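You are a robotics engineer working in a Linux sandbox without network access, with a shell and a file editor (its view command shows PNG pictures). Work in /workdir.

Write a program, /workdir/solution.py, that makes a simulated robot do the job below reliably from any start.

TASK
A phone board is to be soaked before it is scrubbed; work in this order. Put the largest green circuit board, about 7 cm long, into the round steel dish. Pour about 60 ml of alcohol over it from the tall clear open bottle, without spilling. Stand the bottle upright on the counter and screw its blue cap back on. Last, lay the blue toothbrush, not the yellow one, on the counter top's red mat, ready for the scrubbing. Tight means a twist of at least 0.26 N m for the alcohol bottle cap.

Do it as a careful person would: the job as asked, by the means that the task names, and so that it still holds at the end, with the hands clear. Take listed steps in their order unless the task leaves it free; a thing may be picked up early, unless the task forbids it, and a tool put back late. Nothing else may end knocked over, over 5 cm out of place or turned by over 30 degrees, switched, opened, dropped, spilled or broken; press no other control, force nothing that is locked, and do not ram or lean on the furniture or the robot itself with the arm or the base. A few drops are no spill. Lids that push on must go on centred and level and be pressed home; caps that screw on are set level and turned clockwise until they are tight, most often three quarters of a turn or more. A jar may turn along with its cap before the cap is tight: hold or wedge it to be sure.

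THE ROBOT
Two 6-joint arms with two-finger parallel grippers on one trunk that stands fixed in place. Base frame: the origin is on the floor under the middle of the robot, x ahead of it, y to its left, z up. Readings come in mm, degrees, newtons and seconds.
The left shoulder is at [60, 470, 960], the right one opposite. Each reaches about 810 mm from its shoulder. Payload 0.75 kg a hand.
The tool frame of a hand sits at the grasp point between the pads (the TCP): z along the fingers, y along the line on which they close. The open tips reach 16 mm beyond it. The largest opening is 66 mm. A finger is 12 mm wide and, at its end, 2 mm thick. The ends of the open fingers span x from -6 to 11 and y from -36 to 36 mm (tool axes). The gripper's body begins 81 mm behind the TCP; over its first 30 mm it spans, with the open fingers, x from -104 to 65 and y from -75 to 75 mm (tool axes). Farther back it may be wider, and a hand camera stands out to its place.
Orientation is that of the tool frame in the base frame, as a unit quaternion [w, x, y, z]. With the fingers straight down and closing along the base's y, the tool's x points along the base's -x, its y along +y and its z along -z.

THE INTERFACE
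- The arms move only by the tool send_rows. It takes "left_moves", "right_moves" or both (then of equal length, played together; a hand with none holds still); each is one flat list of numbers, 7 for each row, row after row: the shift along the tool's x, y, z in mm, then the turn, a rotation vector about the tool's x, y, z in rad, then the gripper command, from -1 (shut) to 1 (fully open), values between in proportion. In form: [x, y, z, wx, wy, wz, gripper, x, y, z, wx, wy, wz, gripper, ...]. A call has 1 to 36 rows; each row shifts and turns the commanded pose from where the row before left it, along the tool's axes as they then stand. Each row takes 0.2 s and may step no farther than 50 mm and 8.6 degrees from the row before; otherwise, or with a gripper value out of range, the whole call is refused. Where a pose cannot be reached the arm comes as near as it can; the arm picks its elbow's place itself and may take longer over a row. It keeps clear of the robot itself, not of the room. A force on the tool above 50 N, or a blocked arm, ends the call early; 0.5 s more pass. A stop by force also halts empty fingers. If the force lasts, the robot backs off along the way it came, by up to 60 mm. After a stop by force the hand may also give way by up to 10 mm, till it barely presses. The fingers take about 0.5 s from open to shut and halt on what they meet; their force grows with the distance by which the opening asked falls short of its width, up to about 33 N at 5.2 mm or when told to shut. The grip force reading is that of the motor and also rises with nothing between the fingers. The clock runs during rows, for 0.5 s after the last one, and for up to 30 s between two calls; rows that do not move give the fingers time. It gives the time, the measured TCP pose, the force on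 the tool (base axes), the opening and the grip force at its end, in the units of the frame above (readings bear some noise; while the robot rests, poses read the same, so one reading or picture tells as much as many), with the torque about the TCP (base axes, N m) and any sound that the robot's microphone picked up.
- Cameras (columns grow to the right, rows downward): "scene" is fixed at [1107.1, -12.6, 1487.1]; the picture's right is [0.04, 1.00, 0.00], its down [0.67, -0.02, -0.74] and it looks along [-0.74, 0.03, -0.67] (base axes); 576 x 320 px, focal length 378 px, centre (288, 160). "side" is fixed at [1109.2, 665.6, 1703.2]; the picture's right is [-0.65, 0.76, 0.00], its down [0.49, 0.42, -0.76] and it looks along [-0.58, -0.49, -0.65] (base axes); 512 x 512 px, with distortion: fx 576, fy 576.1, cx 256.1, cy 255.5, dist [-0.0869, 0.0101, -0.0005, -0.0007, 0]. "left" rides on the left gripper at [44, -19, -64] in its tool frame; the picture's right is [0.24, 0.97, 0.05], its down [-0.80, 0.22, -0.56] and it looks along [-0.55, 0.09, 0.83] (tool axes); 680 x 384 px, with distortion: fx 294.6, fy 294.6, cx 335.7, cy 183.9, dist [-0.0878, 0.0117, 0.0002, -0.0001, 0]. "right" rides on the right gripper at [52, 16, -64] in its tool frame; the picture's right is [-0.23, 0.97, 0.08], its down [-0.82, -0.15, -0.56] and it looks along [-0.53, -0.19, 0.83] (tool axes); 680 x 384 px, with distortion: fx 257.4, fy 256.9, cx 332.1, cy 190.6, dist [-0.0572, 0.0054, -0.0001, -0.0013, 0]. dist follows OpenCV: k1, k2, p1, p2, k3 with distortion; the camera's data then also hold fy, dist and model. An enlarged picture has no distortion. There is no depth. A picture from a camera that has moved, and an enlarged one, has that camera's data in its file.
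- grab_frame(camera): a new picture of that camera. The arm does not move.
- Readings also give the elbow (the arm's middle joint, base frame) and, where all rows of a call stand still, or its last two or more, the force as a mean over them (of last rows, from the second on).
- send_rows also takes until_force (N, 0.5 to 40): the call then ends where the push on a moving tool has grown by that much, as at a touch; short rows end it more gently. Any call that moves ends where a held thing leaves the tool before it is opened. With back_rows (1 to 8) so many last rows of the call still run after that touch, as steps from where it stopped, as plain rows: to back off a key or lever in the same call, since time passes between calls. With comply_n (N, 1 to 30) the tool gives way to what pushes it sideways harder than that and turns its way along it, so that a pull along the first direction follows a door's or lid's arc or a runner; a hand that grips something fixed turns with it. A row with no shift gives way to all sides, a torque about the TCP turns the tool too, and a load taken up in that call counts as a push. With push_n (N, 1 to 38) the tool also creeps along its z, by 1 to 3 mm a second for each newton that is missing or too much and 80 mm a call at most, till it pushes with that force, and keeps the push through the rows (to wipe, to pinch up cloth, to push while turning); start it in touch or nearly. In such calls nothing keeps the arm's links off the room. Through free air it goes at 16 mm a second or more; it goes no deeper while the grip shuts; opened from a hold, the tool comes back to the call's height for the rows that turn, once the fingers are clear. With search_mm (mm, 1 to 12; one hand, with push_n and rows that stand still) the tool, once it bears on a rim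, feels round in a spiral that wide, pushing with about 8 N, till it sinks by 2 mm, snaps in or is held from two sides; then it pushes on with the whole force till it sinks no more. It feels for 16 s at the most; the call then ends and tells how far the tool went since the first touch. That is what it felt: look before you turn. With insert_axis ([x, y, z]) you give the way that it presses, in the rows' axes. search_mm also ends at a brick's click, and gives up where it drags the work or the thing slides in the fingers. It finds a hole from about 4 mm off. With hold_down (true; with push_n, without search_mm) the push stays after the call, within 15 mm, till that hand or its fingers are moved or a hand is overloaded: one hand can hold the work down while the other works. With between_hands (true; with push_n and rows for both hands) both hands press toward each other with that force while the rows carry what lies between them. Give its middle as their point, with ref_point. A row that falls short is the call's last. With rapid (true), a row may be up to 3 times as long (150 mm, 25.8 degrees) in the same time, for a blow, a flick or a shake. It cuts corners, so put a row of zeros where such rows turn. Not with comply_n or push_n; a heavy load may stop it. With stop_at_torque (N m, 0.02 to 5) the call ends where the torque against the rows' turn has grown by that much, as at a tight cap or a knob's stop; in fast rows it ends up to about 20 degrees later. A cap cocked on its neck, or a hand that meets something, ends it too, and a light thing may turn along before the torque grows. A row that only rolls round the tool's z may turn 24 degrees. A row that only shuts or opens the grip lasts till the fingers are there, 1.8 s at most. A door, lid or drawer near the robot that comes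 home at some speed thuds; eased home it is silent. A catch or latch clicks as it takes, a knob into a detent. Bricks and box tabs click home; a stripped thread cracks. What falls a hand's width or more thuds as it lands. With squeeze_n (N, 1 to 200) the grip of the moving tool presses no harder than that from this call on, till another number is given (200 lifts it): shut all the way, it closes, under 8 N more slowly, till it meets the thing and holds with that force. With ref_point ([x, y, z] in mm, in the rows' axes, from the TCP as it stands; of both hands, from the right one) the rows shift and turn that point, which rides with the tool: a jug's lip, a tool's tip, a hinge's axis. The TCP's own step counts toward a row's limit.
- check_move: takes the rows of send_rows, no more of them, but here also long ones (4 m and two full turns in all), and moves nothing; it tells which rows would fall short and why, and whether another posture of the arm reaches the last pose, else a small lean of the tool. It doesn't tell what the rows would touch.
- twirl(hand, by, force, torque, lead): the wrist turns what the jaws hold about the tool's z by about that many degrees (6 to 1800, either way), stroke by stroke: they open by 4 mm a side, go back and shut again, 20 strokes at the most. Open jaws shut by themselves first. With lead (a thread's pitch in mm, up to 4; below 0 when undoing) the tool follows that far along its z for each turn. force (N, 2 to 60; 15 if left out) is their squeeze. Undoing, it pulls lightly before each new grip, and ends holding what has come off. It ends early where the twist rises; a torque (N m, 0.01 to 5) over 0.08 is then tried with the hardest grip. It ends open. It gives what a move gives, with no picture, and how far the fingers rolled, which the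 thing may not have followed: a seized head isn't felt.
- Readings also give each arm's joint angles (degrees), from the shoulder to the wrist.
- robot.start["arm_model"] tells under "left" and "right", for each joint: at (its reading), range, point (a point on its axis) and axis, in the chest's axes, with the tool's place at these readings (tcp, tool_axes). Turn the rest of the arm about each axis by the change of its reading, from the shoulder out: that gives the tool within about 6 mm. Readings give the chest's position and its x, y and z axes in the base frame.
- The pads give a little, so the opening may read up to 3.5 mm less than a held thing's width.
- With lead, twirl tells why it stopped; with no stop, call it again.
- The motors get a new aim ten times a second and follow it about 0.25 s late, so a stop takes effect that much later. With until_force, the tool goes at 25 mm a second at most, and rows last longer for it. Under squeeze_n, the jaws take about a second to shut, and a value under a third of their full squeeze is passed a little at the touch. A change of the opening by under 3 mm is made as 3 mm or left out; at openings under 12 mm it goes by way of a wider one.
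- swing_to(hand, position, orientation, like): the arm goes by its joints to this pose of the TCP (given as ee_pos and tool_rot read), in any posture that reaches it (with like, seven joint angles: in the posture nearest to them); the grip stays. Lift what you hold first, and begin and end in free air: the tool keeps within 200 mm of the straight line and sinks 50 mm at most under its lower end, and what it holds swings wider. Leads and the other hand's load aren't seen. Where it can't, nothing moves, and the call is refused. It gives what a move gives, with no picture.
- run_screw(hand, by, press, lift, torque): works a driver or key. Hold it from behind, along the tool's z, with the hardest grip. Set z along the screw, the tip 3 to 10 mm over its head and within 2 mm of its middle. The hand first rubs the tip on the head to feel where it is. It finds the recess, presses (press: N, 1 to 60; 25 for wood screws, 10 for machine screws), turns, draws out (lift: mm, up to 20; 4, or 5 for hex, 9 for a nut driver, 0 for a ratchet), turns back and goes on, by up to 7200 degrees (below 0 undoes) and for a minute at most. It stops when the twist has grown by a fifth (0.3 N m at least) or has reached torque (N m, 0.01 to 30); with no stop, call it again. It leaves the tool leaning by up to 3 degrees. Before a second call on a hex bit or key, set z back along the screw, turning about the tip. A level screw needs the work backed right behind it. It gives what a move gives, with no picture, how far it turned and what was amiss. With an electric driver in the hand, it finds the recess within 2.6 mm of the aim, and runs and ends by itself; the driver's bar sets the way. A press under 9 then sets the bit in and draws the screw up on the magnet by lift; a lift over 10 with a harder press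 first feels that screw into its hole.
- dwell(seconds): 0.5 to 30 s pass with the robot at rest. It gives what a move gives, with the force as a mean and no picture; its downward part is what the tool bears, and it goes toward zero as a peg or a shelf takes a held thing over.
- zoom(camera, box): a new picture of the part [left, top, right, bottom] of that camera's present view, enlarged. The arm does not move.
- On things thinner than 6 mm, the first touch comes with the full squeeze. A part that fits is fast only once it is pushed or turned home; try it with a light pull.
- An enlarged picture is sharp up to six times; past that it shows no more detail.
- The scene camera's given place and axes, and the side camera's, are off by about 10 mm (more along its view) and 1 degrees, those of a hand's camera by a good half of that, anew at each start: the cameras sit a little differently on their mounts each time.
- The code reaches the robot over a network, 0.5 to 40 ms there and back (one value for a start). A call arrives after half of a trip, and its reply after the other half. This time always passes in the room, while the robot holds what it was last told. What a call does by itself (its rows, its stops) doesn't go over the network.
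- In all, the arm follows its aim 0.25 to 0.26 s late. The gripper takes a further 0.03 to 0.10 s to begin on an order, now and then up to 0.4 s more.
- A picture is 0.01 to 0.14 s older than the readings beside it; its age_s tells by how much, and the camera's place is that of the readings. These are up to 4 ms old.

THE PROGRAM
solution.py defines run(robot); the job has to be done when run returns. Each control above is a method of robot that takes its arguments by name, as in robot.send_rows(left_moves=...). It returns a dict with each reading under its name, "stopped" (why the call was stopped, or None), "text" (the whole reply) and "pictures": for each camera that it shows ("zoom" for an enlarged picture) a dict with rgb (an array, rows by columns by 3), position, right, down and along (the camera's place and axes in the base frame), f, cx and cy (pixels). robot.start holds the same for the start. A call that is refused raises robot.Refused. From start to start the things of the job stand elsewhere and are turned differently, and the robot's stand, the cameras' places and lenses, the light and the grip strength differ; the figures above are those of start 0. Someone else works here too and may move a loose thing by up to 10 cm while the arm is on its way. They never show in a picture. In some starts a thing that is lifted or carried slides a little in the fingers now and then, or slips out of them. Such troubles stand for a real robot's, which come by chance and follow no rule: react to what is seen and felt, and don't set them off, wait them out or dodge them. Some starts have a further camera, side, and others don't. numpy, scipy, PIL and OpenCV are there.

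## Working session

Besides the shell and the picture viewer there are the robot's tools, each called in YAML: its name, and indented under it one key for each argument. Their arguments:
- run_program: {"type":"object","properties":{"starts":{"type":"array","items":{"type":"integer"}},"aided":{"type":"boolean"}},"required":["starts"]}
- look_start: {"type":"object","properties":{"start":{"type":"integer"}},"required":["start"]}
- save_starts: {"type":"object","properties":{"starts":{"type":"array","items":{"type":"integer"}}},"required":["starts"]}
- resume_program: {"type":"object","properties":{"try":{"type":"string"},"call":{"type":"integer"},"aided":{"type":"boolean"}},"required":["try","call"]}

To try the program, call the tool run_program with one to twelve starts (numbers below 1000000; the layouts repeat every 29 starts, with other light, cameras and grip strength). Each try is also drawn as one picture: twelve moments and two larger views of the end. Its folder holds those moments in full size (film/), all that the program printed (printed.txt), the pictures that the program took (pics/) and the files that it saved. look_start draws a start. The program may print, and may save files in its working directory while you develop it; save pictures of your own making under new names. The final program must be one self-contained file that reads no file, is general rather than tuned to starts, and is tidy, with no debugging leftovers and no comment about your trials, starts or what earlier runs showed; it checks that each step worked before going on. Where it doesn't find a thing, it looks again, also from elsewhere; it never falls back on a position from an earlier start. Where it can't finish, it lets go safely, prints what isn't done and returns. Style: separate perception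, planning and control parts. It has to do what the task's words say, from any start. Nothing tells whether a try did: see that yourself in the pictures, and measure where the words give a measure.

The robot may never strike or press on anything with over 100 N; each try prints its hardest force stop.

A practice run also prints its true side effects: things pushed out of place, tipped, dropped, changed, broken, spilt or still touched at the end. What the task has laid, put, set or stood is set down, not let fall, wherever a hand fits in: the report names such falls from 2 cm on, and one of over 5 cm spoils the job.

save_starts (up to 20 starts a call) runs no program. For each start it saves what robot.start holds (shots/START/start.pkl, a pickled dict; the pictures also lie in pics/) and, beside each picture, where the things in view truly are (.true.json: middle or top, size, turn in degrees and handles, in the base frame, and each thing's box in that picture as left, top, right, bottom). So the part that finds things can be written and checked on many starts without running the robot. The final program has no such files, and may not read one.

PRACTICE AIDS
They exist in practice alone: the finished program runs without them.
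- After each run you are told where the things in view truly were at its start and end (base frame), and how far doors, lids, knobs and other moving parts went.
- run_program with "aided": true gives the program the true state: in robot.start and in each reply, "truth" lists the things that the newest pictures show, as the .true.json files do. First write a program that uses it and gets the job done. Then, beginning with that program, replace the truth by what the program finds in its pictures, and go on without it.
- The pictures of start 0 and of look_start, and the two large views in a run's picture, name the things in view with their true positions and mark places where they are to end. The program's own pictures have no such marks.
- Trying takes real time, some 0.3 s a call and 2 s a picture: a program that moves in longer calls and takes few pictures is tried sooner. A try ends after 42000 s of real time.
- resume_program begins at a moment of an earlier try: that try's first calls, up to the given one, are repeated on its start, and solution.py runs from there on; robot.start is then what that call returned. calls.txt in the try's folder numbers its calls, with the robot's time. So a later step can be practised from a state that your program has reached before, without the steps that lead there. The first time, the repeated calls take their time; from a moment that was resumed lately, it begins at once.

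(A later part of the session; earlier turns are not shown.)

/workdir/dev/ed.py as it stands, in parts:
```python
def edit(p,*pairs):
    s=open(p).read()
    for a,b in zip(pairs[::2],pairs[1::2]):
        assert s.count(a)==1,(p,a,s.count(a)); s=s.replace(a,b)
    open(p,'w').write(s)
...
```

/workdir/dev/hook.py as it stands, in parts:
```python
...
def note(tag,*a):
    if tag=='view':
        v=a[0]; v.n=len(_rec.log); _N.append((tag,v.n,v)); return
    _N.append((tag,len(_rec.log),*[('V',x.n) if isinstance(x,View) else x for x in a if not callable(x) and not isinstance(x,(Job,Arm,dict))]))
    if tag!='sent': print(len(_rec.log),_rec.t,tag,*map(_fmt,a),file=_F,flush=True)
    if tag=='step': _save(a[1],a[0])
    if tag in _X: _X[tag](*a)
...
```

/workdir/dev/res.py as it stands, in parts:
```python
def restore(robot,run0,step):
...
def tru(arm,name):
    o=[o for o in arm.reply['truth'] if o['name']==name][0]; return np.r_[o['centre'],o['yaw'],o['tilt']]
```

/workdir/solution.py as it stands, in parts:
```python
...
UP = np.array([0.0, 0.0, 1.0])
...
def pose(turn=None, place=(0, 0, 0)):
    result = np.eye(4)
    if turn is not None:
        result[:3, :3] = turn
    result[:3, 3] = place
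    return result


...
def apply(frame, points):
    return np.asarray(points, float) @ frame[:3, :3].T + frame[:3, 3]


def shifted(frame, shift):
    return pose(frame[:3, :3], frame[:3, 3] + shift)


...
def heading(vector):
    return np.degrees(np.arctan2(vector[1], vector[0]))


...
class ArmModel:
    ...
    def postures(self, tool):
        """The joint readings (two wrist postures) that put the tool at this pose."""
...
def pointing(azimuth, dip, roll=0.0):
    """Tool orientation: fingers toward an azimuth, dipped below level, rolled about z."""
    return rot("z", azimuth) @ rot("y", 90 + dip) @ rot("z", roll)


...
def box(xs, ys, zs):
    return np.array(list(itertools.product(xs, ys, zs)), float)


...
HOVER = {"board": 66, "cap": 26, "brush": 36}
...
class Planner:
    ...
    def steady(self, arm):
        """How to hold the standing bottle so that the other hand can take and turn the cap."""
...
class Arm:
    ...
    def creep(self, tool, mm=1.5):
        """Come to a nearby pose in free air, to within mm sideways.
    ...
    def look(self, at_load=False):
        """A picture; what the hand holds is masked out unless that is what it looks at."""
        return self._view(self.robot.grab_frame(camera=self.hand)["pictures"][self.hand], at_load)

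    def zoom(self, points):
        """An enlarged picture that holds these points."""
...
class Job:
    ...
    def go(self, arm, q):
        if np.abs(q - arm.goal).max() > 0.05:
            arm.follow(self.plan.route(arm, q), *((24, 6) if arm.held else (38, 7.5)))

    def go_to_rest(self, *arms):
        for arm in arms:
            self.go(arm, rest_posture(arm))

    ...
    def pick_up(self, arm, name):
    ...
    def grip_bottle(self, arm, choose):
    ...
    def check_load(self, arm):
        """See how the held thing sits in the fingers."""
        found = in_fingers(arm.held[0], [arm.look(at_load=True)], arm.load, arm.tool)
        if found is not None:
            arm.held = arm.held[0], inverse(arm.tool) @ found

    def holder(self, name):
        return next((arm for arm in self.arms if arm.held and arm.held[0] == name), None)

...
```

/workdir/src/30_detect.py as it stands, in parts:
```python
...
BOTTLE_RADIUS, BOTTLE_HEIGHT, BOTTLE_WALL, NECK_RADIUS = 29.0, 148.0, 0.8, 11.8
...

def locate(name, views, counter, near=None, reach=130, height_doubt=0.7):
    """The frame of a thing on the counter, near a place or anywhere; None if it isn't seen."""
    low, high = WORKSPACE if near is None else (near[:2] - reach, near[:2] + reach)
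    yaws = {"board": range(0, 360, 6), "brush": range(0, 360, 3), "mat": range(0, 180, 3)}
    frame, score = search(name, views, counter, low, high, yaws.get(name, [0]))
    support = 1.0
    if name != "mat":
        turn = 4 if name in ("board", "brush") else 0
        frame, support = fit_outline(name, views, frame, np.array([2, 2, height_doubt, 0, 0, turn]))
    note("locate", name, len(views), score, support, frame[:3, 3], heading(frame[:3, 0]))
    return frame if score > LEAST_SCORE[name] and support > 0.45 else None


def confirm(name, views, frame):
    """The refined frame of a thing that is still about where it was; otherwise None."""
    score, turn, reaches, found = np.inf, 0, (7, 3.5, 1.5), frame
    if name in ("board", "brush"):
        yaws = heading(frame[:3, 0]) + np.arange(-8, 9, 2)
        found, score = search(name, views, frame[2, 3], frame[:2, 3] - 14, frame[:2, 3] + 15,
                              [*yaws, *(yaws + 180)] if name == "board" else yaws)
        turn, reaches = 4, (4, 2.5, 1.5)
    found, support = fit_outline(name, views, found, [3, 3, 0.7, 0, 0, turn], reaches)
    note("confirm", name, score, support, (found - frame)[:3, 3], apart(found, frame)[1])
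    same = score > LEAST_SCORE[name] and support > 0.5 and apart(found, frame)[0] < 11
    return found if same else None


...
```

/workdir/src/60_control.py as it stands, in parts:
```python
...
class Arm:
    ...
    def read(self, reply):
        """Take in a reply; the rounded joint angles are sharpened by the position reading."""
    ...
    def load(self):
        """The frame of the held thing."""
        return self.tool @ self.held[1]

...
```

```bash
cd /workdir && for f in hook x1 res e6 lv sv tr ed p3 mont; do echo "### $f"; cat dev/$f.py; done; ls runs; ls runs/017_start21; tail -60 runs/017_start21/notes.txt | cut -c1-400
```

```text
### hook


import pickle as _pk, os as _os, traceback as _tb, time as _time
np.set_printoptions(precision=1,suppress=True,linewidth=190,legacy='1.25')
_N=[]; _F=open('notes.txt','w'); _S=int(_os.getcwd().split('start')[-1].split('_')[0]) if 'start' in _os.getcwd() else 0
def _fmt(x):
    if isinstance(x,View): return f'V{x.n}'
    if isinstance(x,(float,np.floating)): return f'{x:.2f}'
    if isinstance(x,np.ndarray) and x.shape==(4,4): return str(x[:3,3])
    if isinstance(x,dict): return str(x.get('stopped'))+' | '+' / '.join(l for l in x['text'].split('\n') if not l.startswith(('left','right','chest','truth')))[:500]
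    return str(x) if not callable(x) and not isinstance(x,(Job,Arm)) else ''
_X={}
def note(tag,*a):
    if tag=='view':
        v=a[0]; v.n=len(_rec.log); _N.append((tag,v.n,v)); return
    _N.append((tag,len(_rec.log),*[('V',x.n) if isinstance(x,View) else x for x in a if not callable(x) and not isinstance(x,(Job,Arm,dict))]))
    if tag!='sent': print(len(_rec.log),_rec.t,tag,*map(_fmt,a),file=_F,flush=True)
    if tag=='step': _save(a[1],a[0])
    if tag in _X: _X[tag](*a)
def _save(job,name):
    if job.scene is None: return
    d=dict(call=len(_rec.log),arms=[{k:(v.__dict__ if isinstance(v,ArmModel) else v) for k,v in a.__dict__.items() if k not in('robot','other','reply')} for a in job.arms],scene=(job.scene.counter,job.scene.ground.__dict__,job.scene.things),job={k:v for k,v in job.__dict__.items() if k not in('robot','arms','left','right','scene','plan')})
    _pk.dump(d,open(f'state_{name}.pkl','wb'))
class _Rec:
    def __init__(s,r): s._r=r; s.log=[]; s.start=r.start; s.Refused=r.Refused; s.t=0
    def __getattr__(s,n):
        f=getattr(s._r,n)
        def g(**k):
            try: r=f(**k)
            except s.Refused as e:
                s.log.append((n,k,str(e))); raise
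            s.t=r.get('t',s.t); s.log.append((n,k,{**r,'pictures':None,'wall':_time.time()})); return r
        return g
_run=run
def run(robot):
    global _rec
    _rec=_Rec(robot)
    try: _run(_rec)
    except Exception: print(_tb.format_exc(),file=_F,flush=True); print(_tb.format_exc()[-120:])
    finally:
        _pk.dump((robot.start,_rec.log),open('log.pkl','wb'))
        _pk.dump([(*n[:2],{k:v for k,v in n[2].__dict__.items() if k not in('cues','hidden')}) if n[0]=='view' else n for n in _N],open('notes.pkl','wb'))
### x1
def _standing(job,arm):
    B=job.scene.things['bottle']; av=[]
    for dip in (52,44):
        job.go(arm,job.plan.vantage(arm,apply(B,70*UP),dip,240,av)); v=arm.zoom(apply(B,1.15*SKINS['bottle'])); av.append(heading(B[:3,3]-v.eye)); note('level',v,B)
def _pour(job,arm,frames):
    g=inverse(arm.held[1]); arm.line(*[frames(t)@g for t in range(6,61,6)],mm=14,degrees=4)
    v=arm.other.look(); in_fingers('bottle',[v],arm.load,arm.tool); confirm('dish',[v],job.scene.things['dish']); note('tilted',v); job.check_load(arm); confirm('dish',[arm.look()],job.scene.things['dish'])
    g=inverse(arm.held[1]); arm.line(*[frames(t)@g for t in range(54,-1,-6)],mm=14,degrees=4); job.measure(arm)
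_X.update(standing=_standing,pour=_pour)
### res
def restore(robot,run0,step):
    import glob
    run0=glob.glob(f'/workdir/runs/{run0}_start{_S}')[0]
    robot.start=_pk.load(open(run0+'/log.pkl','rb'))[0]; d=_pk.load(open(f'{run0}/state_{step}.pkl','rb')); job=Job(robot); job.__dict__.update(d['job'])
    for a,s in zip(job.arms,d['arms']):
        for k,v in s.items():
            if k in('model','nominal'): m=ArmModel.__new__(ArmModel); m.__dict__=v; v=m
            setattr(a,k,v)
    G=Ground.__new__(Ground); G.__dict__=d['scene'][1]; job.scene=Scene(d['scene'][0],G,d['scene'][2]); job.plan=Planner(job.scene)
    return job
def tru(arm,name):
    o=[o for o in arm.reply['truth'] if o['name']==name][0]; return np.r_[o['centre'],o['yaw'],o['tilt']]
### e6
def _run(robot):
    job=restore(robot,'015','put_board_in_dish'); L=job.left; R=job.right; T=lambda:tru(L,'donor board'); Z=job.scene.counter
    def over(x,lean,gap,flip):
        L.open_to(60); L.look(); L.open_to(gap); t=T(); F=pose(rot('z',t[3]),[*t[:2],Z])
        G=top_grasp(x,1,90-90*flip,lean)
        job.go(L,L.model.postures(shifted(F@G,22*UP))[0]); C=confirm('board',[L.look()],F); F=F if C is None else C; job.scene.things['board']=F
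        L.creep(shifted(F@G,5*UP)); return F@G
    for x,lean,flip,sq,press in ((-5,0,-1,10,0),(-5,0,-1,7,0),(-5,0,-1,18,0),(-5,0,-1,18,1),(-10,0,-1,10,0),(-1,0,-1,10,0),(-5,10,-1,10,0),(-5,-10,-1,10,0),(-5,0,1,10,0),(-5,0,1,30,1),(-5,0,1,4,0)):
        tool=over(x,lean,38,flip); h=L.touch_down(tool); e=(inverse(tool)@L.tool)[:3,3]; t0=T(); lost=0
        if press: L.line(shifted(L.tool,-1.5*UP),free=False)
        try:
            L.grip=-1.; L.send([L.aim]*6,squeeze_n=float(sq)); print(x,lean,flip,sq,press,e,L.gap,(T()-t0)[[0,1,3]],end=' '); a=L.tool; note('side',L.zoom(apply(L.tool,box((-25,25),(-25,25),(10,16))))); t0=T()
            if press: L.relax()
            L.line(shifted(a,14*UP),mm=3,free=False); L.line(shifted(a,[20,20,16]),shifted(a,14*UP),mm=20); print(L.gap,T()-t0); L.line(a,mm=5,free=False)
        except Trouble as e: print('lost',str(e)[30:40],T()-t0); lost=1
        L.grip=.6; L.send([L.aim]*4,squeeze_n=200); L.line(shifted(L.tool,40*UP),free=not lost)
        if lost: L.swing(L.q)
### lv
import pickle,sys,glob,json
for _f in sorted(glob.glob('/workdir/src/[1-6]*.py')): exec(compile(open(_f).read(),_f,'exec'))
np.set_printoptions(precision=2,suppress=True,linewidth=190,legacy='1.25')
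def loadviews(run):
    out=[]
    for d in pickle.load(open(f'/workdir/runs/{run}/views.pkl','rb')):
        v=View(d,d['frame'],d['hand'],d['q'],d['gap']); v.name=d['name']; v.d=d; out.append(v)
    return out
def circ(c,r,R=np.eye(3),n=90):
    a=np.linspace(0,2*np.pi,n,endpoint=False); return np.array(c)+np.c_[r*np.cos(a),r*np.sin(a),0*a]@R.T
def dots(im,px,col=(255,0,0),s=1,r=0):
    for p in np.reshape(px,(-1,2)):
        if np.all(np.abs(p)<5000): cv2.circle(im,tuple(np.round((p+.5)*s-.5).astype(int).tolist()),r,col,-1)
def big(v,s): return cv2.resize(v.rgb if hasattr(v,'rgb') else v,None,fx=s,fy=s,interpolation=cv2.INTER_CUBIC if s>=1 else cv2.INTER_AREA)
def show(ims,cols=2,name='m'):
    H=max(i.shape[0] for i in ims); W=max(i.shape[1] for i in ims); rows=(len(ims)+cols-1)//cols
    M=np.zeros((rows*H,cols*W,3),np.uint8)
    for k,i in enumerate(ims):
        if i.ndim==2: i=np.dstack([i]*3)
        M[(k//cols)*H:(k//cols)*H+i.shape[0],(k%cols)*W:(k%cols)*W+i.shape[1]]=i
    cv2.imwrite(f'/workdir/tmp/{name}.png',M[...,::-1])
def logviews(run,errs=None):
    st,log=pickle.load(open(f'/workdir/runs/{run}/log.pkl','rb')); e=np.load(f'/workdir/runs/{errs or run}/err.npy'); out=[]
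    for n,k,r in log:
        if n in('grab_frame','zoom') and k['camera'] in HANDS:
            h=k['camera']; p=r['pictures'][h if n=='grab_frame' else 'zoom']; N=ArmModel(st,h); M=ArmModel(st,h,e[HANDS.index(h)])
            q=min(N.postures(picture_pose(p)@inverse(N.mount)),key=lambda x:abs(x-last[h]).sum()); out.append(View(p,M.camera(q),h,q,gaps[h]))
        elif not isinstance(r,str):
            for h in HANDS:
                if h+'_joint angles' in r: last[h]=np.array(r[h+'_joint angles'])[ArmModel.MOVING]; gaps[h]=r[h+'_finger_gap']
    return st,out
last={}; gaps={}
NAMES=dict(board='donor board',dish='steel wash dish',bottle='alcohol bottle',cap='alcohol bottle cap',brush='old toothbrush',mat='red heat mat')
def calviews(run):
    st,V=logviews(run); e=np.load(f'/workdir/runs/{run}/err.npy'); M={h:ArmModel(st,h,x) for h,x in zip(HANDS,e)}
    for v in V: v.blockers=[apply(M[v.hand].tool(v.q),wire(p,6)) for p in finger_parts(v.gap)+body_parts(v.gap,0)[:2]]
    T={o['name']:o for o in st['truth']}
    return V,T,M
def note(*a): pass
def notes(run):
    N=pickle.load(open(glob.glob(f'/workdir/runs/{run}')[0]+'/notes.pkl','rb')); V={}
    for n in N:
        if n[0]=='view': v=View.__new__(View); v.__dict__=n[2]; V[n[1]]=v
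    return [(n[0],n[1],*[V[x[1]] if isinstance(x,tuple) and x[:1]==('V',) else x for x in n[2:]]) for n in N if n[0]!='view'],V
### sv
exec(open('/workdir/dev/lv.py').read())
# show views: cols scale run:n,n run:tag ...
ims=[]
for a in sys.argv[3:]:
    run,w=a.split(':')
    for d in sorted(glob.glob('runs/'+run)):
        N,V=notes(d[5:])
        for x in w.split(','):
            for v in ([V[int(x)]] if x.isdigit() else list(V.values())[int(x):] if x[0]=='-' else [y for n in N if n[0]==x for y in n if isinstance(y,View)]):
                im=big(v,float(sys.argv[2])).copy(); cv2.putText(im,f'{d[14:]}:{v.n}',(4,16),0,.5,(255,255,0),2); ims.append(im)
show(ims,int(sys.argv[1]))
### tr
exec(open('/workdir/dev/lv.py').read())
# truth changes along a run
for run in sys.argv[1:]:
    st,log=pickle.load(open(glob.glob(f'runs/{run}')[0]+'/log.pkl','rb')); last={o['name']:np.r_[o.get('centre') or o['top'],o.get('tilt',0)] for o in st['truth']}
    for i,(n,k,r) in enumerate(log):
        if isinstance(r,str): print(i+1,'REFUSED',r); continue
        for o in r.get('truth') or []:
            p=np.r_[o.get('centre') or o['top'],o.get('tilt',0)]
            if norm(p-last.get(o['name'],p))>1.5: print(i+1,r.get('t'),o['name'],p,o['yaw'])
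            last[o['name']]=p
### ed
def edit(p,*pairs):
    s=open(p).read()
    for a,b in zip(pairs[::2],pairs[1::2]):
        assert s.count(a)==1,(p,a,s.count(a)); s=s.replace(a,b)
    open(p,'w').write(s)
def cut(p,a,b,new):
    s=open(p).read(); i=s.index(a); j=s.index(b,i+1) if b else len(s); open(p,'w').write(s[:i]+new+s[j:])
### p3
exec(open('/workdir/dev/lv.py').read())
def unwrap(v,B,S=5,r=28.6):
    a0=heading(-apply(inverse(B),v.eye)); a,h=np.meshgrid(np.radians(a0+np.arange(-65,65,.5)),np.arange(92,30,-1/S))
    px=v.project(apply(B,np.stack([r*np.cos(a),r*np.sin(a),h],-1))).astype(np.float32)
    im=cv2.remap(v.rgb,px[...,0],px[...,1],cv2.INTER_CUBIC)
    for k in range(35,92,5): cv2.line(im,(125,(92-k)*S),(131,(92-k)*S),(255,0,0)); cv2.putText(im,str(k),(132,(92-k)*S+4),0,.35,(255,255,0))
    return im
if __name__=='__main__':
    ims=[]
    for v in loadviews(sys.argv[1]):
        if v.name!='level': continue
        B,x=fit_outline('bottle',[v],v.d['B'],np.array([2,2,2,3,3,0]),(6,4,2,1.5)); print(v.d.get('n'),x,(B-v.d['B'])@[0,0,75,1],B[:3,2]*57.3); ims.append(unwrap(v,B,7))
    show(ims,6)
### mont
import sys,cv2,numpy as np,os
# usage: mont.py cols scale files...
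cols=int(sys.argv[1]); sc=float(sys.argv[2]); fs=sys.argv[3:]
ims=[]
for f in fs:
    im=cv2.imread(f)
    if sc!=1: im=cv2.resize(im,None,fx=sc,fy=sc,interpolation=cv2.INTER_AREA if sc<1 else cv2.INTER_CUBIC)
    cv2.putText(im,os.path.basename(f)[:-4],(4,14),0,0.45,(0,255,255),1)
    ims.append(im)
H=max(i.shape[0] for i in ims); W=max(i.shape[1] for i in ims)
rows=(len(ims)+cols-1)//cols
M=np.zeros((rows*H,cols*W,3),np.uint8)
for k,i in enumerate(ims):
    M[(k//cols)*H:(k//cols)*H+i.shape[0],(k%cols)*W:(k%cols)*W+i.shape[1]]=i
cv2.imwrite('/workdir/tmp/m.png',M)
003_start0
004_start0
004_start3
005_start22
006_start22
007_start22
008_start0
008_start1
008_start12
008_start14
008_start17
008_start19
008_start20
008_start21
008_start4
008_start5
008_start7
008_start8
009_start21
010_start21
011_start21
012_start21
013_start0
014_start0
015_start0
015_start21
016_start21
017_start0
017_start21
calls.txt
film
film.png
log.pkl
notes.pkl
notes.txt
pics
printed.txt
solution.py
state_lay_brush_on_mat.pkl
state_pour.pkl
state_put_board_in_dish.pkl
state_screw_cap_on.pkl
state_stand_bottle.pkl
87 160.2 confirm bottle inf 0.91 [-0.7  1.1  2.7] 0.00
89 161.7 confirm bottle inf 0.84 [ 0.1 -0.1  0.5] 0.00
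92 166.4 creep [1.4] [ 0.5 -0.9 -1.9] 0.28
93 168.3 hold bottle 53.60 [57.4  0.3 19.4]
94 168.3 fingers bottle 0.87 [ 0.5  0.2 -0.6] [-0.1  1.   0.3]
96 173.3 fingers bottle 0.93 [-0.  -0.1  0.1] [-0. -0.  0.]
98 177.3 confirm dish inf 1.00 [ 0.6 -0.3 -0.4] 0.00
99 177.3 fingers bottle 0.97 [ 1.1 -0.7  0.6] [ 0.1 -0.5 -0.2]
99 177.3 level V99 [498.3 -11.  784. ]
99 177.3 pour   
101 181.6 fingers bottle 0.65 [3.8 0.7 4.2] [ 0.  -3.  -0.1]
101 181.6 confirm dish inf 1.00 [-0.  -0.4 -1.9] 0.00
101 181.6 tilted V101
102 181.6 fingers bottle 0.93 [ 0.   0.2 -0. ] [-0.1  0.   0.2]
103 181.6 confirm dish inf 0.00 [0. 0. 0.] 0.00
105 186.0 fingers bottle 0.96 [ 0.6 -0.5  0.8] [ 0.1 -0.5 -0.3]
105 186.0 level V105 [498.4 -11.9 785.9]
105 186.0 step stand_bottle 
107 190.0 fingers bottle 0.93 [ 0.   0.2 -0.1] [ 0.   0.  -0.1]
107 190.0 stand 7.20
111 198.8 creep [0.2] [ 0.   0.2 -0.3] 0.27
112 200.3 touch 0 [1.5 0.3 3. ] 10.60
113 201.6 touch 2 [1.8 0.7 3. ] 14.40
117 206.6 confirm bottle inf 0.85 [1.4 1.1 2.7] 0.00
117 206.6 step screw_cap_on 
121 217.5 confirm bottle inf 0.93 [-0.5 -3.2  0.3] 0.00
123 219.1 confirm bottle inf 0.96 [0.3 0.3 0.3] 0.00
126 223.8 creep [1.4] [-1.3  0.4 -0.3] 0.17
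127 225.9 hold bottle 52.80 [70.2  0.3  8. ]
130 229.9 confirm cap inf 1.00 [ 0.9  1.9 -3.1] 0.00
133 233.3 confirm cap inf 1.00 [-0.1 -0.   1.1] 0.00
140 244.0 creep [1.1, 1.2, 0.8] [0.1 0.8 0.4] 0.17
141 247.2 hold cap 28.40 [ 0.3 -2.8 19.2]
143 249.1 fingers cap 0.58 [ 0.1 -0.4 -0.5] [-0.   0.8  0. ]
145 252.5 neck 0.42 [338.1 -57.6 922.7] [-0.1 -0.4 57. ]
148 257.1 creep [0.7] [-0.7  0.1 -0.2] 0.19
149 257.1 neck 0.38 [337.7 -57.9 922.9] [ 0.3 -0.4 57. ]
154 264.8 creep [0.9, 0.7] [-0.6 -0.3 -0.4] 0.21
155 266.1 touch 0 [-0.1 -0.1  0.3] 6.60
156 267.5 touch 2 [-0.2 -0.5 -1.6] 5.60
157 268.8 touch 4 [-0.1 -0.3 -3.9] 7.60
158 270.1 touch 6 [ 0.  -0.2 -4.5] 9.10
159 271.4 touch 8 [ 0.6  0.3 -4.7] 11.80
161 336.0 twirl the force on the tool changed by as much as was asked; the commanded pose is now the measured one | t: 336.0 / stopped: the force on the tool changed by as much as was asked; the commanded pose is now the measured one / fingers rolled: 202.0 / strokes: 4 [ 1.1 -3.4 -3.5]
164 339.9 capped V164
169 354.6 step lay_brush_on_mat 
172 358.7 confirm brush -0.00 0.00 [14. 14.  0.] 8.00
176 364.7 locate brush 2 0.82 1.00 [ 357.1 -312.1  772. ] -91.19
178 369.3 confirm brush 0.77 0.86 [ 1.2  6.  -5.4] 0.46
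181 373.6 confirm brush -0.02 0.67 [ -1.8 -14.    7.9] 1.48
185 379.9 locate brush 2 0.81 1.00 [ 356.9 -312.1  772. ] -91.29
188 386.4 creep [0.8] [-0.6  0.2 -1. ] 0.26
189 387.7 touch 0 [-0.  -0.4  0.8] 7.30
190 389.0 touch 2 [ 0.3 -0.6  0.8] 17.20
192 392.3 hold brush 14.50 [-37.8  -1.4  16.5]
199 405.6 creep [4.0, 0.5] [-0.2  0.3  0.6] 0.28
200 407.1 touch 0 [ 2.4 -2.2  4.2] 6.80
201 408.4 touch 2 [ 2.5 -2.6  3.7] 8.80
205 412.6 confirm brush -0.00 0.76 [ -3.2 -14.    0.2] 1.35
209 418.1 locate brush 2 0.75 0.98 [ 573.9 -119.4  775.4] -87.49
```

```bash
cd /workdir && export OMP_NUM_THREADS=1 && grep -n -A30 'step screw' runs/017_start0/notes.txt | cut -c1-330; python dev/tr.py 017_start21 017_start0 | grep -i cap; python dev/sv.py 2 1 017_start21:143,145,149,164 017_start0:-4
```

```text
62:152 257.4 step screw_cap_on 
63-156 269.1 confirm bottle inf 0.79 [-0.2 -1.9  0.4] 0.00
64-158 270.7 confirm bottle inf 0.78 [-0.3 -0.  -0.2] 0.00
65-161 275.3 creep [1.1] [-0.8 -0.7  0.3] 0.39
66-162 277.2 hold bottle 53.40 [71.1  0.9  7.7]
67-165 281.5 confirm cap inf 1.00 [ 1.4  2.  -6.1] 0.00
68-168 285.0 confirm cap inf 1.00 [-0.1 -0.3  2.5] 0.00
69-171 289.6 creep [0.5] [-0.  -0.5  0.1] 0.12
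70-172 292.3 hold cap 28.30 [-0.7 -0.2 19.2]
71-174 294.2 fingers cap 1.00 [ 0.1 -0.6 -0.5] [-0.1 -0.8 -0. ]
72-176 297.6 neck 0.42 [408.9 -44.7 932.1] [-0.  -0.1 57. ]
73-179 302.3 creep [0.6] [0.4 0.1 0.7] 0.19
74-180 302.3 neck 0.36 [408.7 -44.8 932.1] [-0.  -0.1 57. ]
75-191 319.0 creep [3.9, 1.0, 1.6, 1.7, 0.3] [ 0.3 -0.1  0.3] 0.08
76-192 320.3 touch 0 [-0.  -0.4  1.6] 5.80
77-193 321.6 touch 2 [ 0.7 -0.9 -0.1] 5.30
78-194 322.9 touch 4 [ 0.8 -0.7 -0.2] 3.30
79-196 351.9 twirl the arm has no room for the strokes | t: 351.9 / fingers rolled: 153.0 / strokes: 5 / stopped: the arm has no room for the strokes [ -0.9  -5.9 -22. ]
80-197 353.2 TROUBLE the right arm doesn't reach
81-Traceback (most recent call last):
82-  File "solution.py", line 1657, in run
83-    try: _run(_rec)
84-         ~~~~^^^^^^
85-  File "solution.py", line 1612, in run
86-    step()
87-    ~~~~^^
88-  File "solution.py", line 1565, in screw_cap_on
89-    self.grip_bottle(holder, lambda: self.plan.steady(holder))
90-    ~~~~~~~~~~~~~~~~^^^^^^^^^^^^^^^^^^^^^^^^^^^^^^^^^^^^^^^^^^
91-  File "solution.py", line 1457, in grip_bottle
92-    tool = self.come_to(arm, "bottle", choose)
141 247.2 alcohol bottle cap [ 345. -179.  783.    0.] 84.0
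142 249.1 alcohol bottle cap [ 344. -179.  807.    0.] 84.0
144 252.5 alcohol bottle cap [338. -58. 960.   0.] 80.0
146 254.1 alcohol bottle cap [339. -59. 956.   0.] 80.0
147 255.6 alcohol bottle cap [337. -59. 950.   0.] 80.0
150 258.7 alcohol bottle cap [332. -54. 949.   0.] 80.0
151 260.3 alcohol bottle cap [335. -57. 942.   0.] 80.0
152 261.8 alcohol bottle cap [337. -58. 937.   0.] 80.0
153 263.3 alcohol bottle cap [332. -53. 952.   1.] 80.0
154 264.8 alcohol bottle cap [336. -59. 939.   0.] 80.0
155 266.1 alcohol bottle cap [337. -59. 936.   0.] 80.0
156 267.5 alcohol bottle cap [337. -59. 934.   0.] 80.0
157 268.8 alcohol bottle cap [337. -59. 931.   0.] 80.0
161 336.0 alcohol bottle cap [ 547. -158.  791.   90.] -8.0
196 401.0 alcohol bottle cap [ 548. -159.  791.   89.] -12.0
197 402.5 alcohol bottle cap [ 550. -159.  791.   90.] -16.0
198 404.0 alcohol bottle cap [ 544. -158.  791.   90.] -7.0
199 405.6 alcohol bottle cap [ 545. -159.  791.   89.] -10.0
200 407.1 alcohol bottle cap [ 546. -160.  791.   90.] -14.0
203 410.6 alcohol bottle cap [ 540. -162.  791.   90.] -16.0
204 412.6 alcohol bottle cap [ 535. -161.  791.   90.] -16.0
173 294.2 alcohol bottle cap [ 437. -152.  817.    0.] 58.0
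175 297.6 alcohol bottle cap [406. -48. 969.   0.] 49.0
177 299.2 alcohol bottle cap [401. -44. 977.   1.] 50.0
178 300.8 alcohol bottle cap [406. -47. 960.   0.] 49.0
179 302.3 alcohol bottle cap [407. -48. 957.   0.] 49.0
181 303.8 alcohol bottle cap [404. -46. 949.   1.] 50.0
182 305.4 alcohol bottle cap [405. -46. 954.   1.] 50.0
184 308.4 alcohol bottle cap [407. -47. 940.   1.] 50.0
185 309.9 alcohol bottle cap [407. -49. 946.   0.] 49.0
186 311.4 alcohol bottle cap [406. -46. 941.   1.] 50.0
187 312.9 alcohol bottle cap [408. -47. 945.   0.] 50.0
188 314.4 alcohol bottle cap [407. -46. 942.   1.] 50.0
189 315.9 alcohol bottle cap [407. -46. 946.   0.] 49.0
190 317.5 alcohol bottle cap [406. -48. 943.   1.] 50.0
191 319.0 alcohol bottle cap [407. -48. 947.   0.] 49.0
192 320.3 alcohol bottle cap [407. -48. 945.   0.] 49.0
193 321.6 alcohol bottle cap [408. -49. 943.   0.] 49.0
195 323.8 alcohol bottle cap [408. -48. 940.   0.] 49.0
196 351.9 alcohol bottle cap [410. -48. 932.   2.] -98.0
197 353.2 alcohol bottle cap [410. -48. 929.   1.] -96.0
204 368.6 alcohol bottle cap [417. -51. 929.   0.] -51.0
```

View /workdir/tmp/m.png

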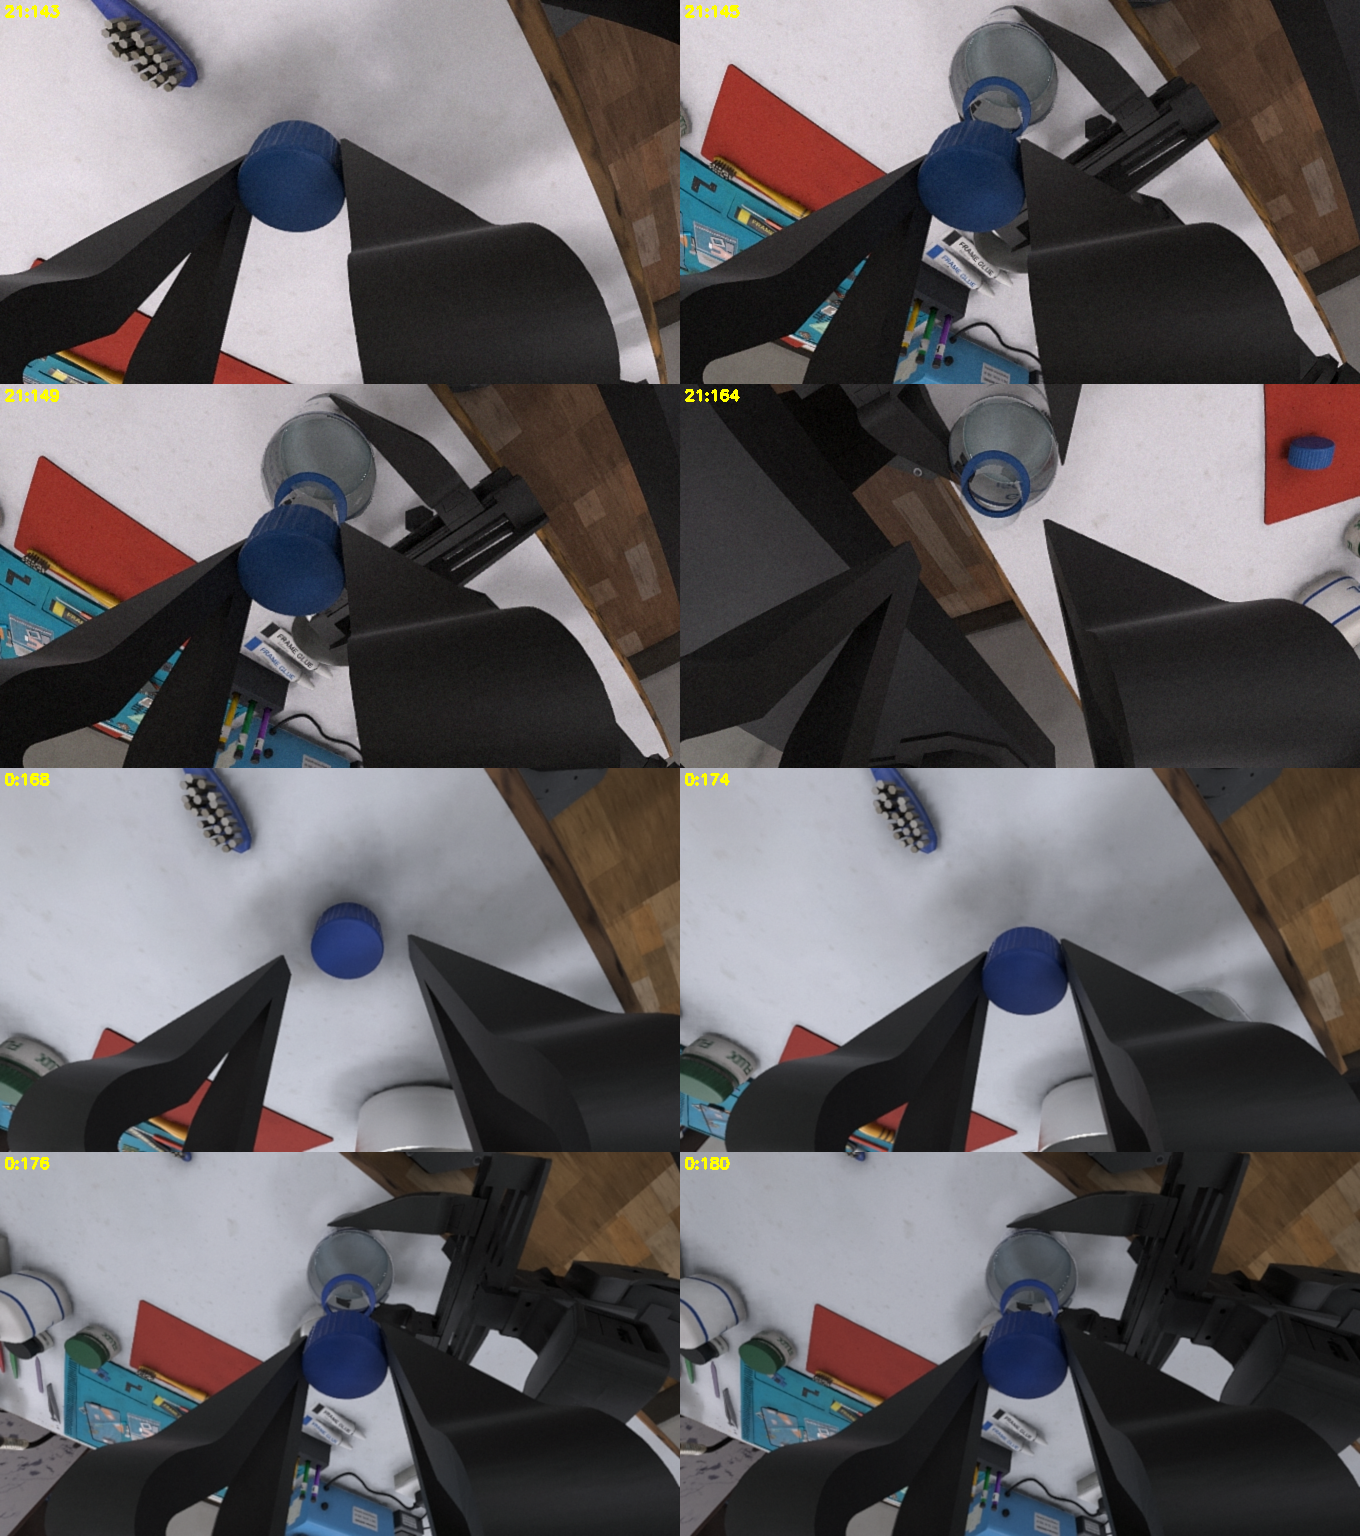

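```bash
cd /workdir && export OMP_NUM_THREADS=1 && cat > tmp/a.py <<'E'
exec(open('/workdir/dev/lv.py').read())
for run,calls in (('017_start21',(117,127,149,157,158,159,160,161)),('017_start0',(152,162,180,193,194,195,196,197))):
    st,log=pickle.load(open(f'runs/{run}/log.pkl','rb'))
    print([o for o in st['truth'] if o['name'] in('repair counter','alcohol bottle','alcohol bottle cap')])
    print(pickle.load(open(f'runs/{run}/state_pour.pkl','rb'))['scene'][0])
    for c in calls:
        n,k,r=log[c-1]; print(c,n,[(o['centre'],o['tilt']) for o in r.get('truth') or [] if 'alcohol' in o['name']],r.get('right_joint angles'),r.get('right_ft_force'),r.get('right_wrist_torque'),r.get('right_finger_gap'))
print(r['text'][:900]); print(r.keys())
E
python tmp/a.py
```

```text
[{'name': 'alcohol bottle', 'centre': [317.0, -79.0, 848.0], 'size': [58.0, 58.0, 148.0], 'yaw': 29.0, 'tilt': 0, 'foot_top_z': [774.0, 922.0]}, {'name': 'repair counter', 'top': [623.0, 127.0, 775.0], 'size': [1444.0, 693.0], 'yaw': 90.0}, {'name': 'alcohol bottle cap', 'centre': [347.0, -180.0, 782.0], 'size': [30.0, 30.0, 16.0], 'yaw': 83.0, 'tilt': 0, 'foot_top_z': [774.0, 790.0]}]
771.4667082047364
117 grab_frame [([339.0, -57.0, 848.0], 0), ([347.0, -180.0, 782.0], 0)] None None None None
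127 send_rows [([339.0, -57.0, 849.0], 0), ([347.0, -180.0, 782.0], 0)] [13.4, -13.7, 0.0, 98.5, 1.5, 94.6, -39.4] [-0.2, -0.1, -10.5] [0.2, -0.38, 0.05] 65.5
149 grab_frame [([339.0, -57.0, 849.0], 0), ([337.0, -58.0, 949.0], 0)] None None None None
157 send_rows [([339.0, -57.0, 849.0], 0), ([337.0, -59.0, 931.0], 0)] [55.5, 29.5, 0.0, 70.0, 1.8, 80.0, 1.4] [3.0, 3.5, 7.6] [-0.31, 0.33, 0.01] 28.4
158 send_rows [([339.0, -57.0, 849.0], 0), ([337.0, -58.0, 931.0], 0)] [55.5, 29.6, 0.0, 70.0, 1.8, 79.9, 1.4] [3.5, 4.9, 9.1] [-0.34, 0.32, 0.01] 28.4
159 send_rows [([339.0, -57.0, 849.0], 0), ([338.0, -58.0, 931.0], 0)] [55.4, 29.6, 0.0, 70.0, 1.8, 79.7, 1.3] [4.2, 8.3, 11.8] [-0.3, 0.33, 0.0] 28.4
160 send_rows [([339.0, -57.0, 849.0], 0), ([337.0, -58.0, 931.0], 0)] [55.5, 29.6, 0.0, 70.0, 1.7, 79.7, 1.3] [-6.2, -9.3, -5.2] [0.45, -0.16, 0.03] 28.4
161 twirl [([339.0, -57.0, 849.0], 1), ([547.0, -158.0, 791.0], 90)] [55.0, 29.4, 0.0, 70.1, 2.2, 80.4, 158.7] [-1.1, -2.7, -3.2] [0.29, -0.31, -0.02] 65.8
[{'name': 'alcohol bottle', 'centre': [395.0, -82.0, 856.0], 'size': [58.0, 58.0, 148.0], 'yaw': 21.0, 'tilt': 0, 'foot_top_z': [782.0, 930.0]}, {'name': 'repair counter', 'top': [699.0, 156.0, 782.0], 'size': [1444.0, 693.0], 'yaw': 94.0}, {'name': 'alcohol bottle cap', 'centre': [436.0, -152.0, 790.0], 'size': [30.0, 30.0, 16.0], 'yaw': 58.0, 'tilt': 0, 'foot_top_z': [782.0, 798.0]}]
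782.86768137129
152 grab_frame [([409.0, -44.0, 856.0], 0), ([436.0, -152.0, 790.0], 0)] None None None None
162 send_rows [([409.0, -46.0, 856.0], 0), ([436.0, -152.0, 790.0], 0)] [14.9, -13.1, 0.0, 98.6, -3.0, 94.5, -36.9] [0.0, 0.6, -10.0] [0.22, -0.39, 0.02] 65.9
180 grab_frame [([409.0, -47.0, 856.0], 0), ([407.0, -48.0, 957.0], 0)] None None None None
193 send_rows [([409.0, -47.0, 856.0], 0), ([408.0, -49.0, 943.0], 0)] [51.4, 43.6, 0.0, 43.9, -2.7, 92.8, 3.9] [20.4, 27.0, 5.3] [-0.4, 0.21, -0.02] 28.3
194 send_rows [([409.0, -47.0, 856.0], 0), ([408.0, -48.0, 943.0], 0)] [51.4, 43.6, 0.0, 44.0, -2.7, 92.7, 3.9] [16.7, 21.6, 3.3] [-0.33, 0.16, 0.01] 28.3
195 send_rows [([409.0, -47.0, 856.0], 0), ([408.0, -48.0, 940.0], 0)] [51.4, 43.6, 0.0, 44.5, -2.7, 92.2, 3.8] [19.6, 23.9, 6.3] [-0.34, 0.31, -0.05] 28.3
196 twirl [([410.0, -47.0, 856.0], 1), ([410.0, -48.0, 932.0], 2)] [51.1, 42.7, 0.0, 49.8, -2.4, 88.4, 175.3] [-16.0, -19.1, -0.4] [0.31, -0.32, 0.07] 26.8
197 send_rows [([410.0, -47.0, 856.0], 1), ([410.0, -48.0, 929.0], 1)] [50.9, 42.7, 0.0, 49.8, -2.4, 88.3, 175.3] [2.7, 4.1, 3.3] [-0.41, 0.26, 0.0] 41.8
t: 353.2
left_ee_pos: [407.4, -52.7, 856.3]
left_tool_rot: [0.573, 0.376, 0.666, -0.296]
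left_ft_force: [-3.9, 6.9, 5.6]
left_mean force: [-4.16, 5.89, 5.73]
left_wrist_torque: [0.01, -0.04, -0.08]
left_finger_gap: 53.4
left_finger_force: 21.9
left_joint angles: [56.2, 44.6, 0.0, 99.1, -0.9, -44.0, -1.6]
left_elbow: [200.9, 259.9, 1132.1]
right_ee_pos: [410.0, -53.1, 927.8]
right_tool_rot: [0.021, 0.884, 0.466, 0.003]
right_ft_force: [2.7, 4.1, 3.3]
right_mean force: [-1.67, -1.47, 0.52]
right_wrist_torque: [-0.41, 0.26, 0.0]
right_finger_gap: 41.8
right_finger_force: 0.1
right_joint angles: [50.9, 42.7, 0.0, 49.8, -2.4, 88.3, 175.3]
right_elbow: [216.1, -278.2, 1140.0]
right joints allow a turn about the tool's z of: [0.0, -350.0]
chest position: [0.1, 0.2, 960.0]
chest axes: [[1.0, 0.0, 0.0], [0.0, 1.0, 0.0], [0.0, 0.0, 1.0]]
dict_keys(['stopped', 'text', 't', 'left_ee_pos', 'left_tool_rot', 'left_ft_force', 'left_mean force', 'left_wrist_torque', 'left_finger_gap', 'left_finger_force', 'left_joint angles', 'left_elbow', 'right_ee_pos', 'right_tool_rot', 'right_ft_force', 'right_mean force', 'right_wrist_torque', 'right_finger_gap', 'right_finger_force', 'right_joint angles', 'right_elbow', "right joints allow a turn about the tool's z of", 'chest position', 'chest axes', 'truth', 'pictures', 'wall'])
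```

```bash
cd /workdir && cat > dev/e7.py <<'E'
def _run(robot):
    job=restore(robot,'017','screw_cap_on'); holder=job.left; capper=job.right; self=job
    for f in job.scene.things.values(): f[2,3]=job.scene.counter
    self.go_to_rest(capper)
    self.grip_bottle(holder, lambda: self.plan.steady(holder))
    self.check_load(holder)
    self.scene.things["bottle"] = bottle = pose(None, holder.load[:3, 3])
    self.pick_up(capper, "cap")
    self.check_load(capper)
    turn = pointing(heading(bottle[:3, 3] - capper.model.shoulder), 90, -160)
    def on_lip(bottle):
        return pose(turn, apply(bottle, BOTTLE_HEIGHT * UP) - turn @ capper.held[1][:3, 3])
    self.go(capper, capper.model.postures(shifted(on_lip(bottle), HOVER["cap"] * UP))[0])
    reg=apply(bottle,box((-24,24),(-24,24),(120,185)))
    for height in (14, 4):
        capper.creep(shifted(on_lip(bottle), height * UP), 0.25 * height)
        note('pair',holder.zoom(reg),capper.zoom(reg),holder.load,capper.load)
        print(capper.q,tru(capper,'alcohol bottle'),tru(capper,'alcohol bottle cap'))
    note('whole',holder.look(True),capper.look(True))
    note('step','hover',job)
E
python - <<'E'
exec(open('/workdir/dev/ed.py').read())
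edit('/workdir/src/30_detect.py','[3, 3, 0.7, 0, 0, turn], reaches)','[3, 3, 0, 0, 0, turn], reaches)','height_doubt=0.7','height_doubt=0.0')
E
cat src/*.py dev/hook.py dev/res.py dev/e7.py > solution.py
```

```text
(no output)
```

resume_program:
  try: "017_start21"
  call: 117
  aided: true

```text
start 21: the program ran to its end; ended at 239 s after 14 calls; force stops 0; side effects: alcohol bottle tipped; spilled 44 ml or g; something was spilt; the hand isn't clear of alcohol bottle; picture: runs/018_start21/film.png
truly, at the start (base frame, mm): donor board middle [410.0, 194.0, 776.0], turned 96.0 degrees; steel wash dish middle [454.0, 71.0, 796.0], turned 65.0 degrees; alcohol bottle middle [317.0, -79.0, 848.0], turned 29.0 degrees; repair counter top [623.0, 127.0, 775.0], turned 90.0 degrees; old toothbrush middle [400.0, -235.0, 782.0], turned -93.0 degrees; red heat mat top [573.0, -116.0, 776.0], turned 90.0 degrees; alcohol bottle cap middle [347.0, -180.0, 782.0], turned 83.0 degrees; dispenser dish middle [593.0, -347.0, 873.0], slid to -0.0 (shut 0.0, open 5.0); alcohol dispenser middle [593.0, -347.0, 819.0], turned 120.0 degrees; flux tub lid middle [627.0, -269.0, 804.0], turned 75.0 degrees; flux tub middle [627.0, -269.0, 790.0], turned 75.0 degrees; toothbrush middle [634.0, -117.0, 784.0], turned 91.0 degrees; hot-air station plug middle [588.0, -433.0, 807.0], turned 90.0 degrees; cross screwdriver middle [621.0, 34.0, 831.0], turned 90.0 degrees; black glue cap middle [542.0, 124.0, 787.0], turned -90.0 degrees; black glue tube middle [542.0, 79.0, 782.0], turned -90.0 degrees
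truly, at the end (base frame, mm): donor board middle [455.0, 71.0, 780.0], turned 101.0 degrees; steel wash dish middle [454.0, 71.0, 796.0], turned 65.0 degrees; alcohol bottle middle [426.0, -89.0, 803.0], turned 61.0 degrees; repair counter top [623.0, 127.0, 775.0], turned 90.0 degrees; old toothbrush middle [400.0, -235.0, 782.0], turned -93.0 degrees; red heat mat top [573.0, -116.0, 776.0], turned 90.0 degrees; alcohol bottle cap middle [347.0, -180.0, 782.0], turned 83.0 degrees; black glue tube middle [542.0, 79.0, 782.0], turned -90.0 degrees; black glue cap middle [542.0, 124.0, 787.0], turned -90.0 degrees; clear glue tube middle [577.0, 80.0, 782.0], turned -90.0 degrees; cross screwdriver middle [621.0, 34.0, 831.0], turned 90.0 degrees; clear glue cap middle [577.0, 124.0, 787.0], turned -90.0 degrees; toothbrush middle [634.0, -117.0, 784.0], turned 91.0 degrees; star screwdriver middle [624.0, 59.0, 831.0], turned 90.0 degrees; screwdriver block middle [622.0, 69.0, 796.0], turned 90.0 degrees; tripoint screwdriver middle [623.0, 82.0, 831.0], turned 90.0 degrees
truly, parts that move: dispenser dish slides from 0 (shut) to 5 (open) mm: -0 at the start, -0 to -0 on the way, -0 at the end
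e_hold
    raise Trouble(f"the {self.hand} hand missed the {name}")
<run_path>.Trouble: the left hand missed the bottle
```

```bash
cd /workdir && export OMP_NUM_THREADS=1; cat runs/018_start21/notes.txt | cut -c1-200 | head -20; python dev/tr.py 018_start21; sed -n 112,135p runs/018_start21/calls.txt | cut -c1-160; python dev/sv.py 2 1 018_start21:-4
```

```text
4 217.5 confirm bottle inf 0.51 [-0.1  3.1  0. ] 0.00
6 219.1 confirm bottle inf 0.49 [-0.5 -1.4  0. ] 0.00
10 229.7 locate bottle 2 0.91 0.69 [338.2 -57.9 771.5] 0.00
13 235.9 creep [0.8] [ 0.1 -0.1 -1.5] 0.20
14 239.3 hold bottle 0.00 [67.1 -3.2 10.2]
Traceback (most recent call last):
  File "solution.py", line 1657, in run
    try: _run(_rec)
         ~~~~^^^^^^
  File "solution.py", line 1678, in _run
    self.grip_bottle(holder, lambda: self.plan.steady(holder))
    ~~~~~~~~~~~~~~~~^^^^^^^^^^^^^^^^^^^^^^^^^^^^^^^^^^^^^^^^^^
  File "solution.py", line 1463, in grip_bottle
    self.take_hold(arm, "bottle")
    ~~~~~~~~~~~~~~^^^^^^^^^^^^^^^
  File "solution.py", line 1433, in take_hold
    arm.take_hold(name, self.scene.things[name], *HOLDS[name])
    ~~~~~~~~~~~~~^^^^^^^^^^^^^^^^^^^^^^^^^^^^^^^^^^^^^^^^^^^^^
  File "solution.py", line 1277, in take_hold
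    raise Trouble(f"the {self.hand} hand missed the {name}")
12 234.4 alcohol bottle [364. -73. 851.  22.] 24.0
13 235.9 alcohol bottle [ 426. -106.  803.   90.] 59.0
14 239.3 alcohol bottle [426. -89. 803.  90.] 61.0
112 200.3 s send_rows
113 201.6 s send_rows
114 202.6 s send_rows
115 203.9 s send_rows
116 206.6 s send_rows
117 206.6 s grab_frame
118 211.2 s send_rows
119 212.9 s send_rows
120 217.5 s send_rows
121 217.5 s grab_frame
122 219.1 s send_rows
123 219.1 s grab_frame
124 224.4 s send_rows
125 224.4 s grab_frame
126 229.7 s send_rows
127 229.7 s grab_frame
128 232.3 s send_rows
129 234.4 s send_rows
130 235.9 s send_rows
131 239.3 s send_rows
```

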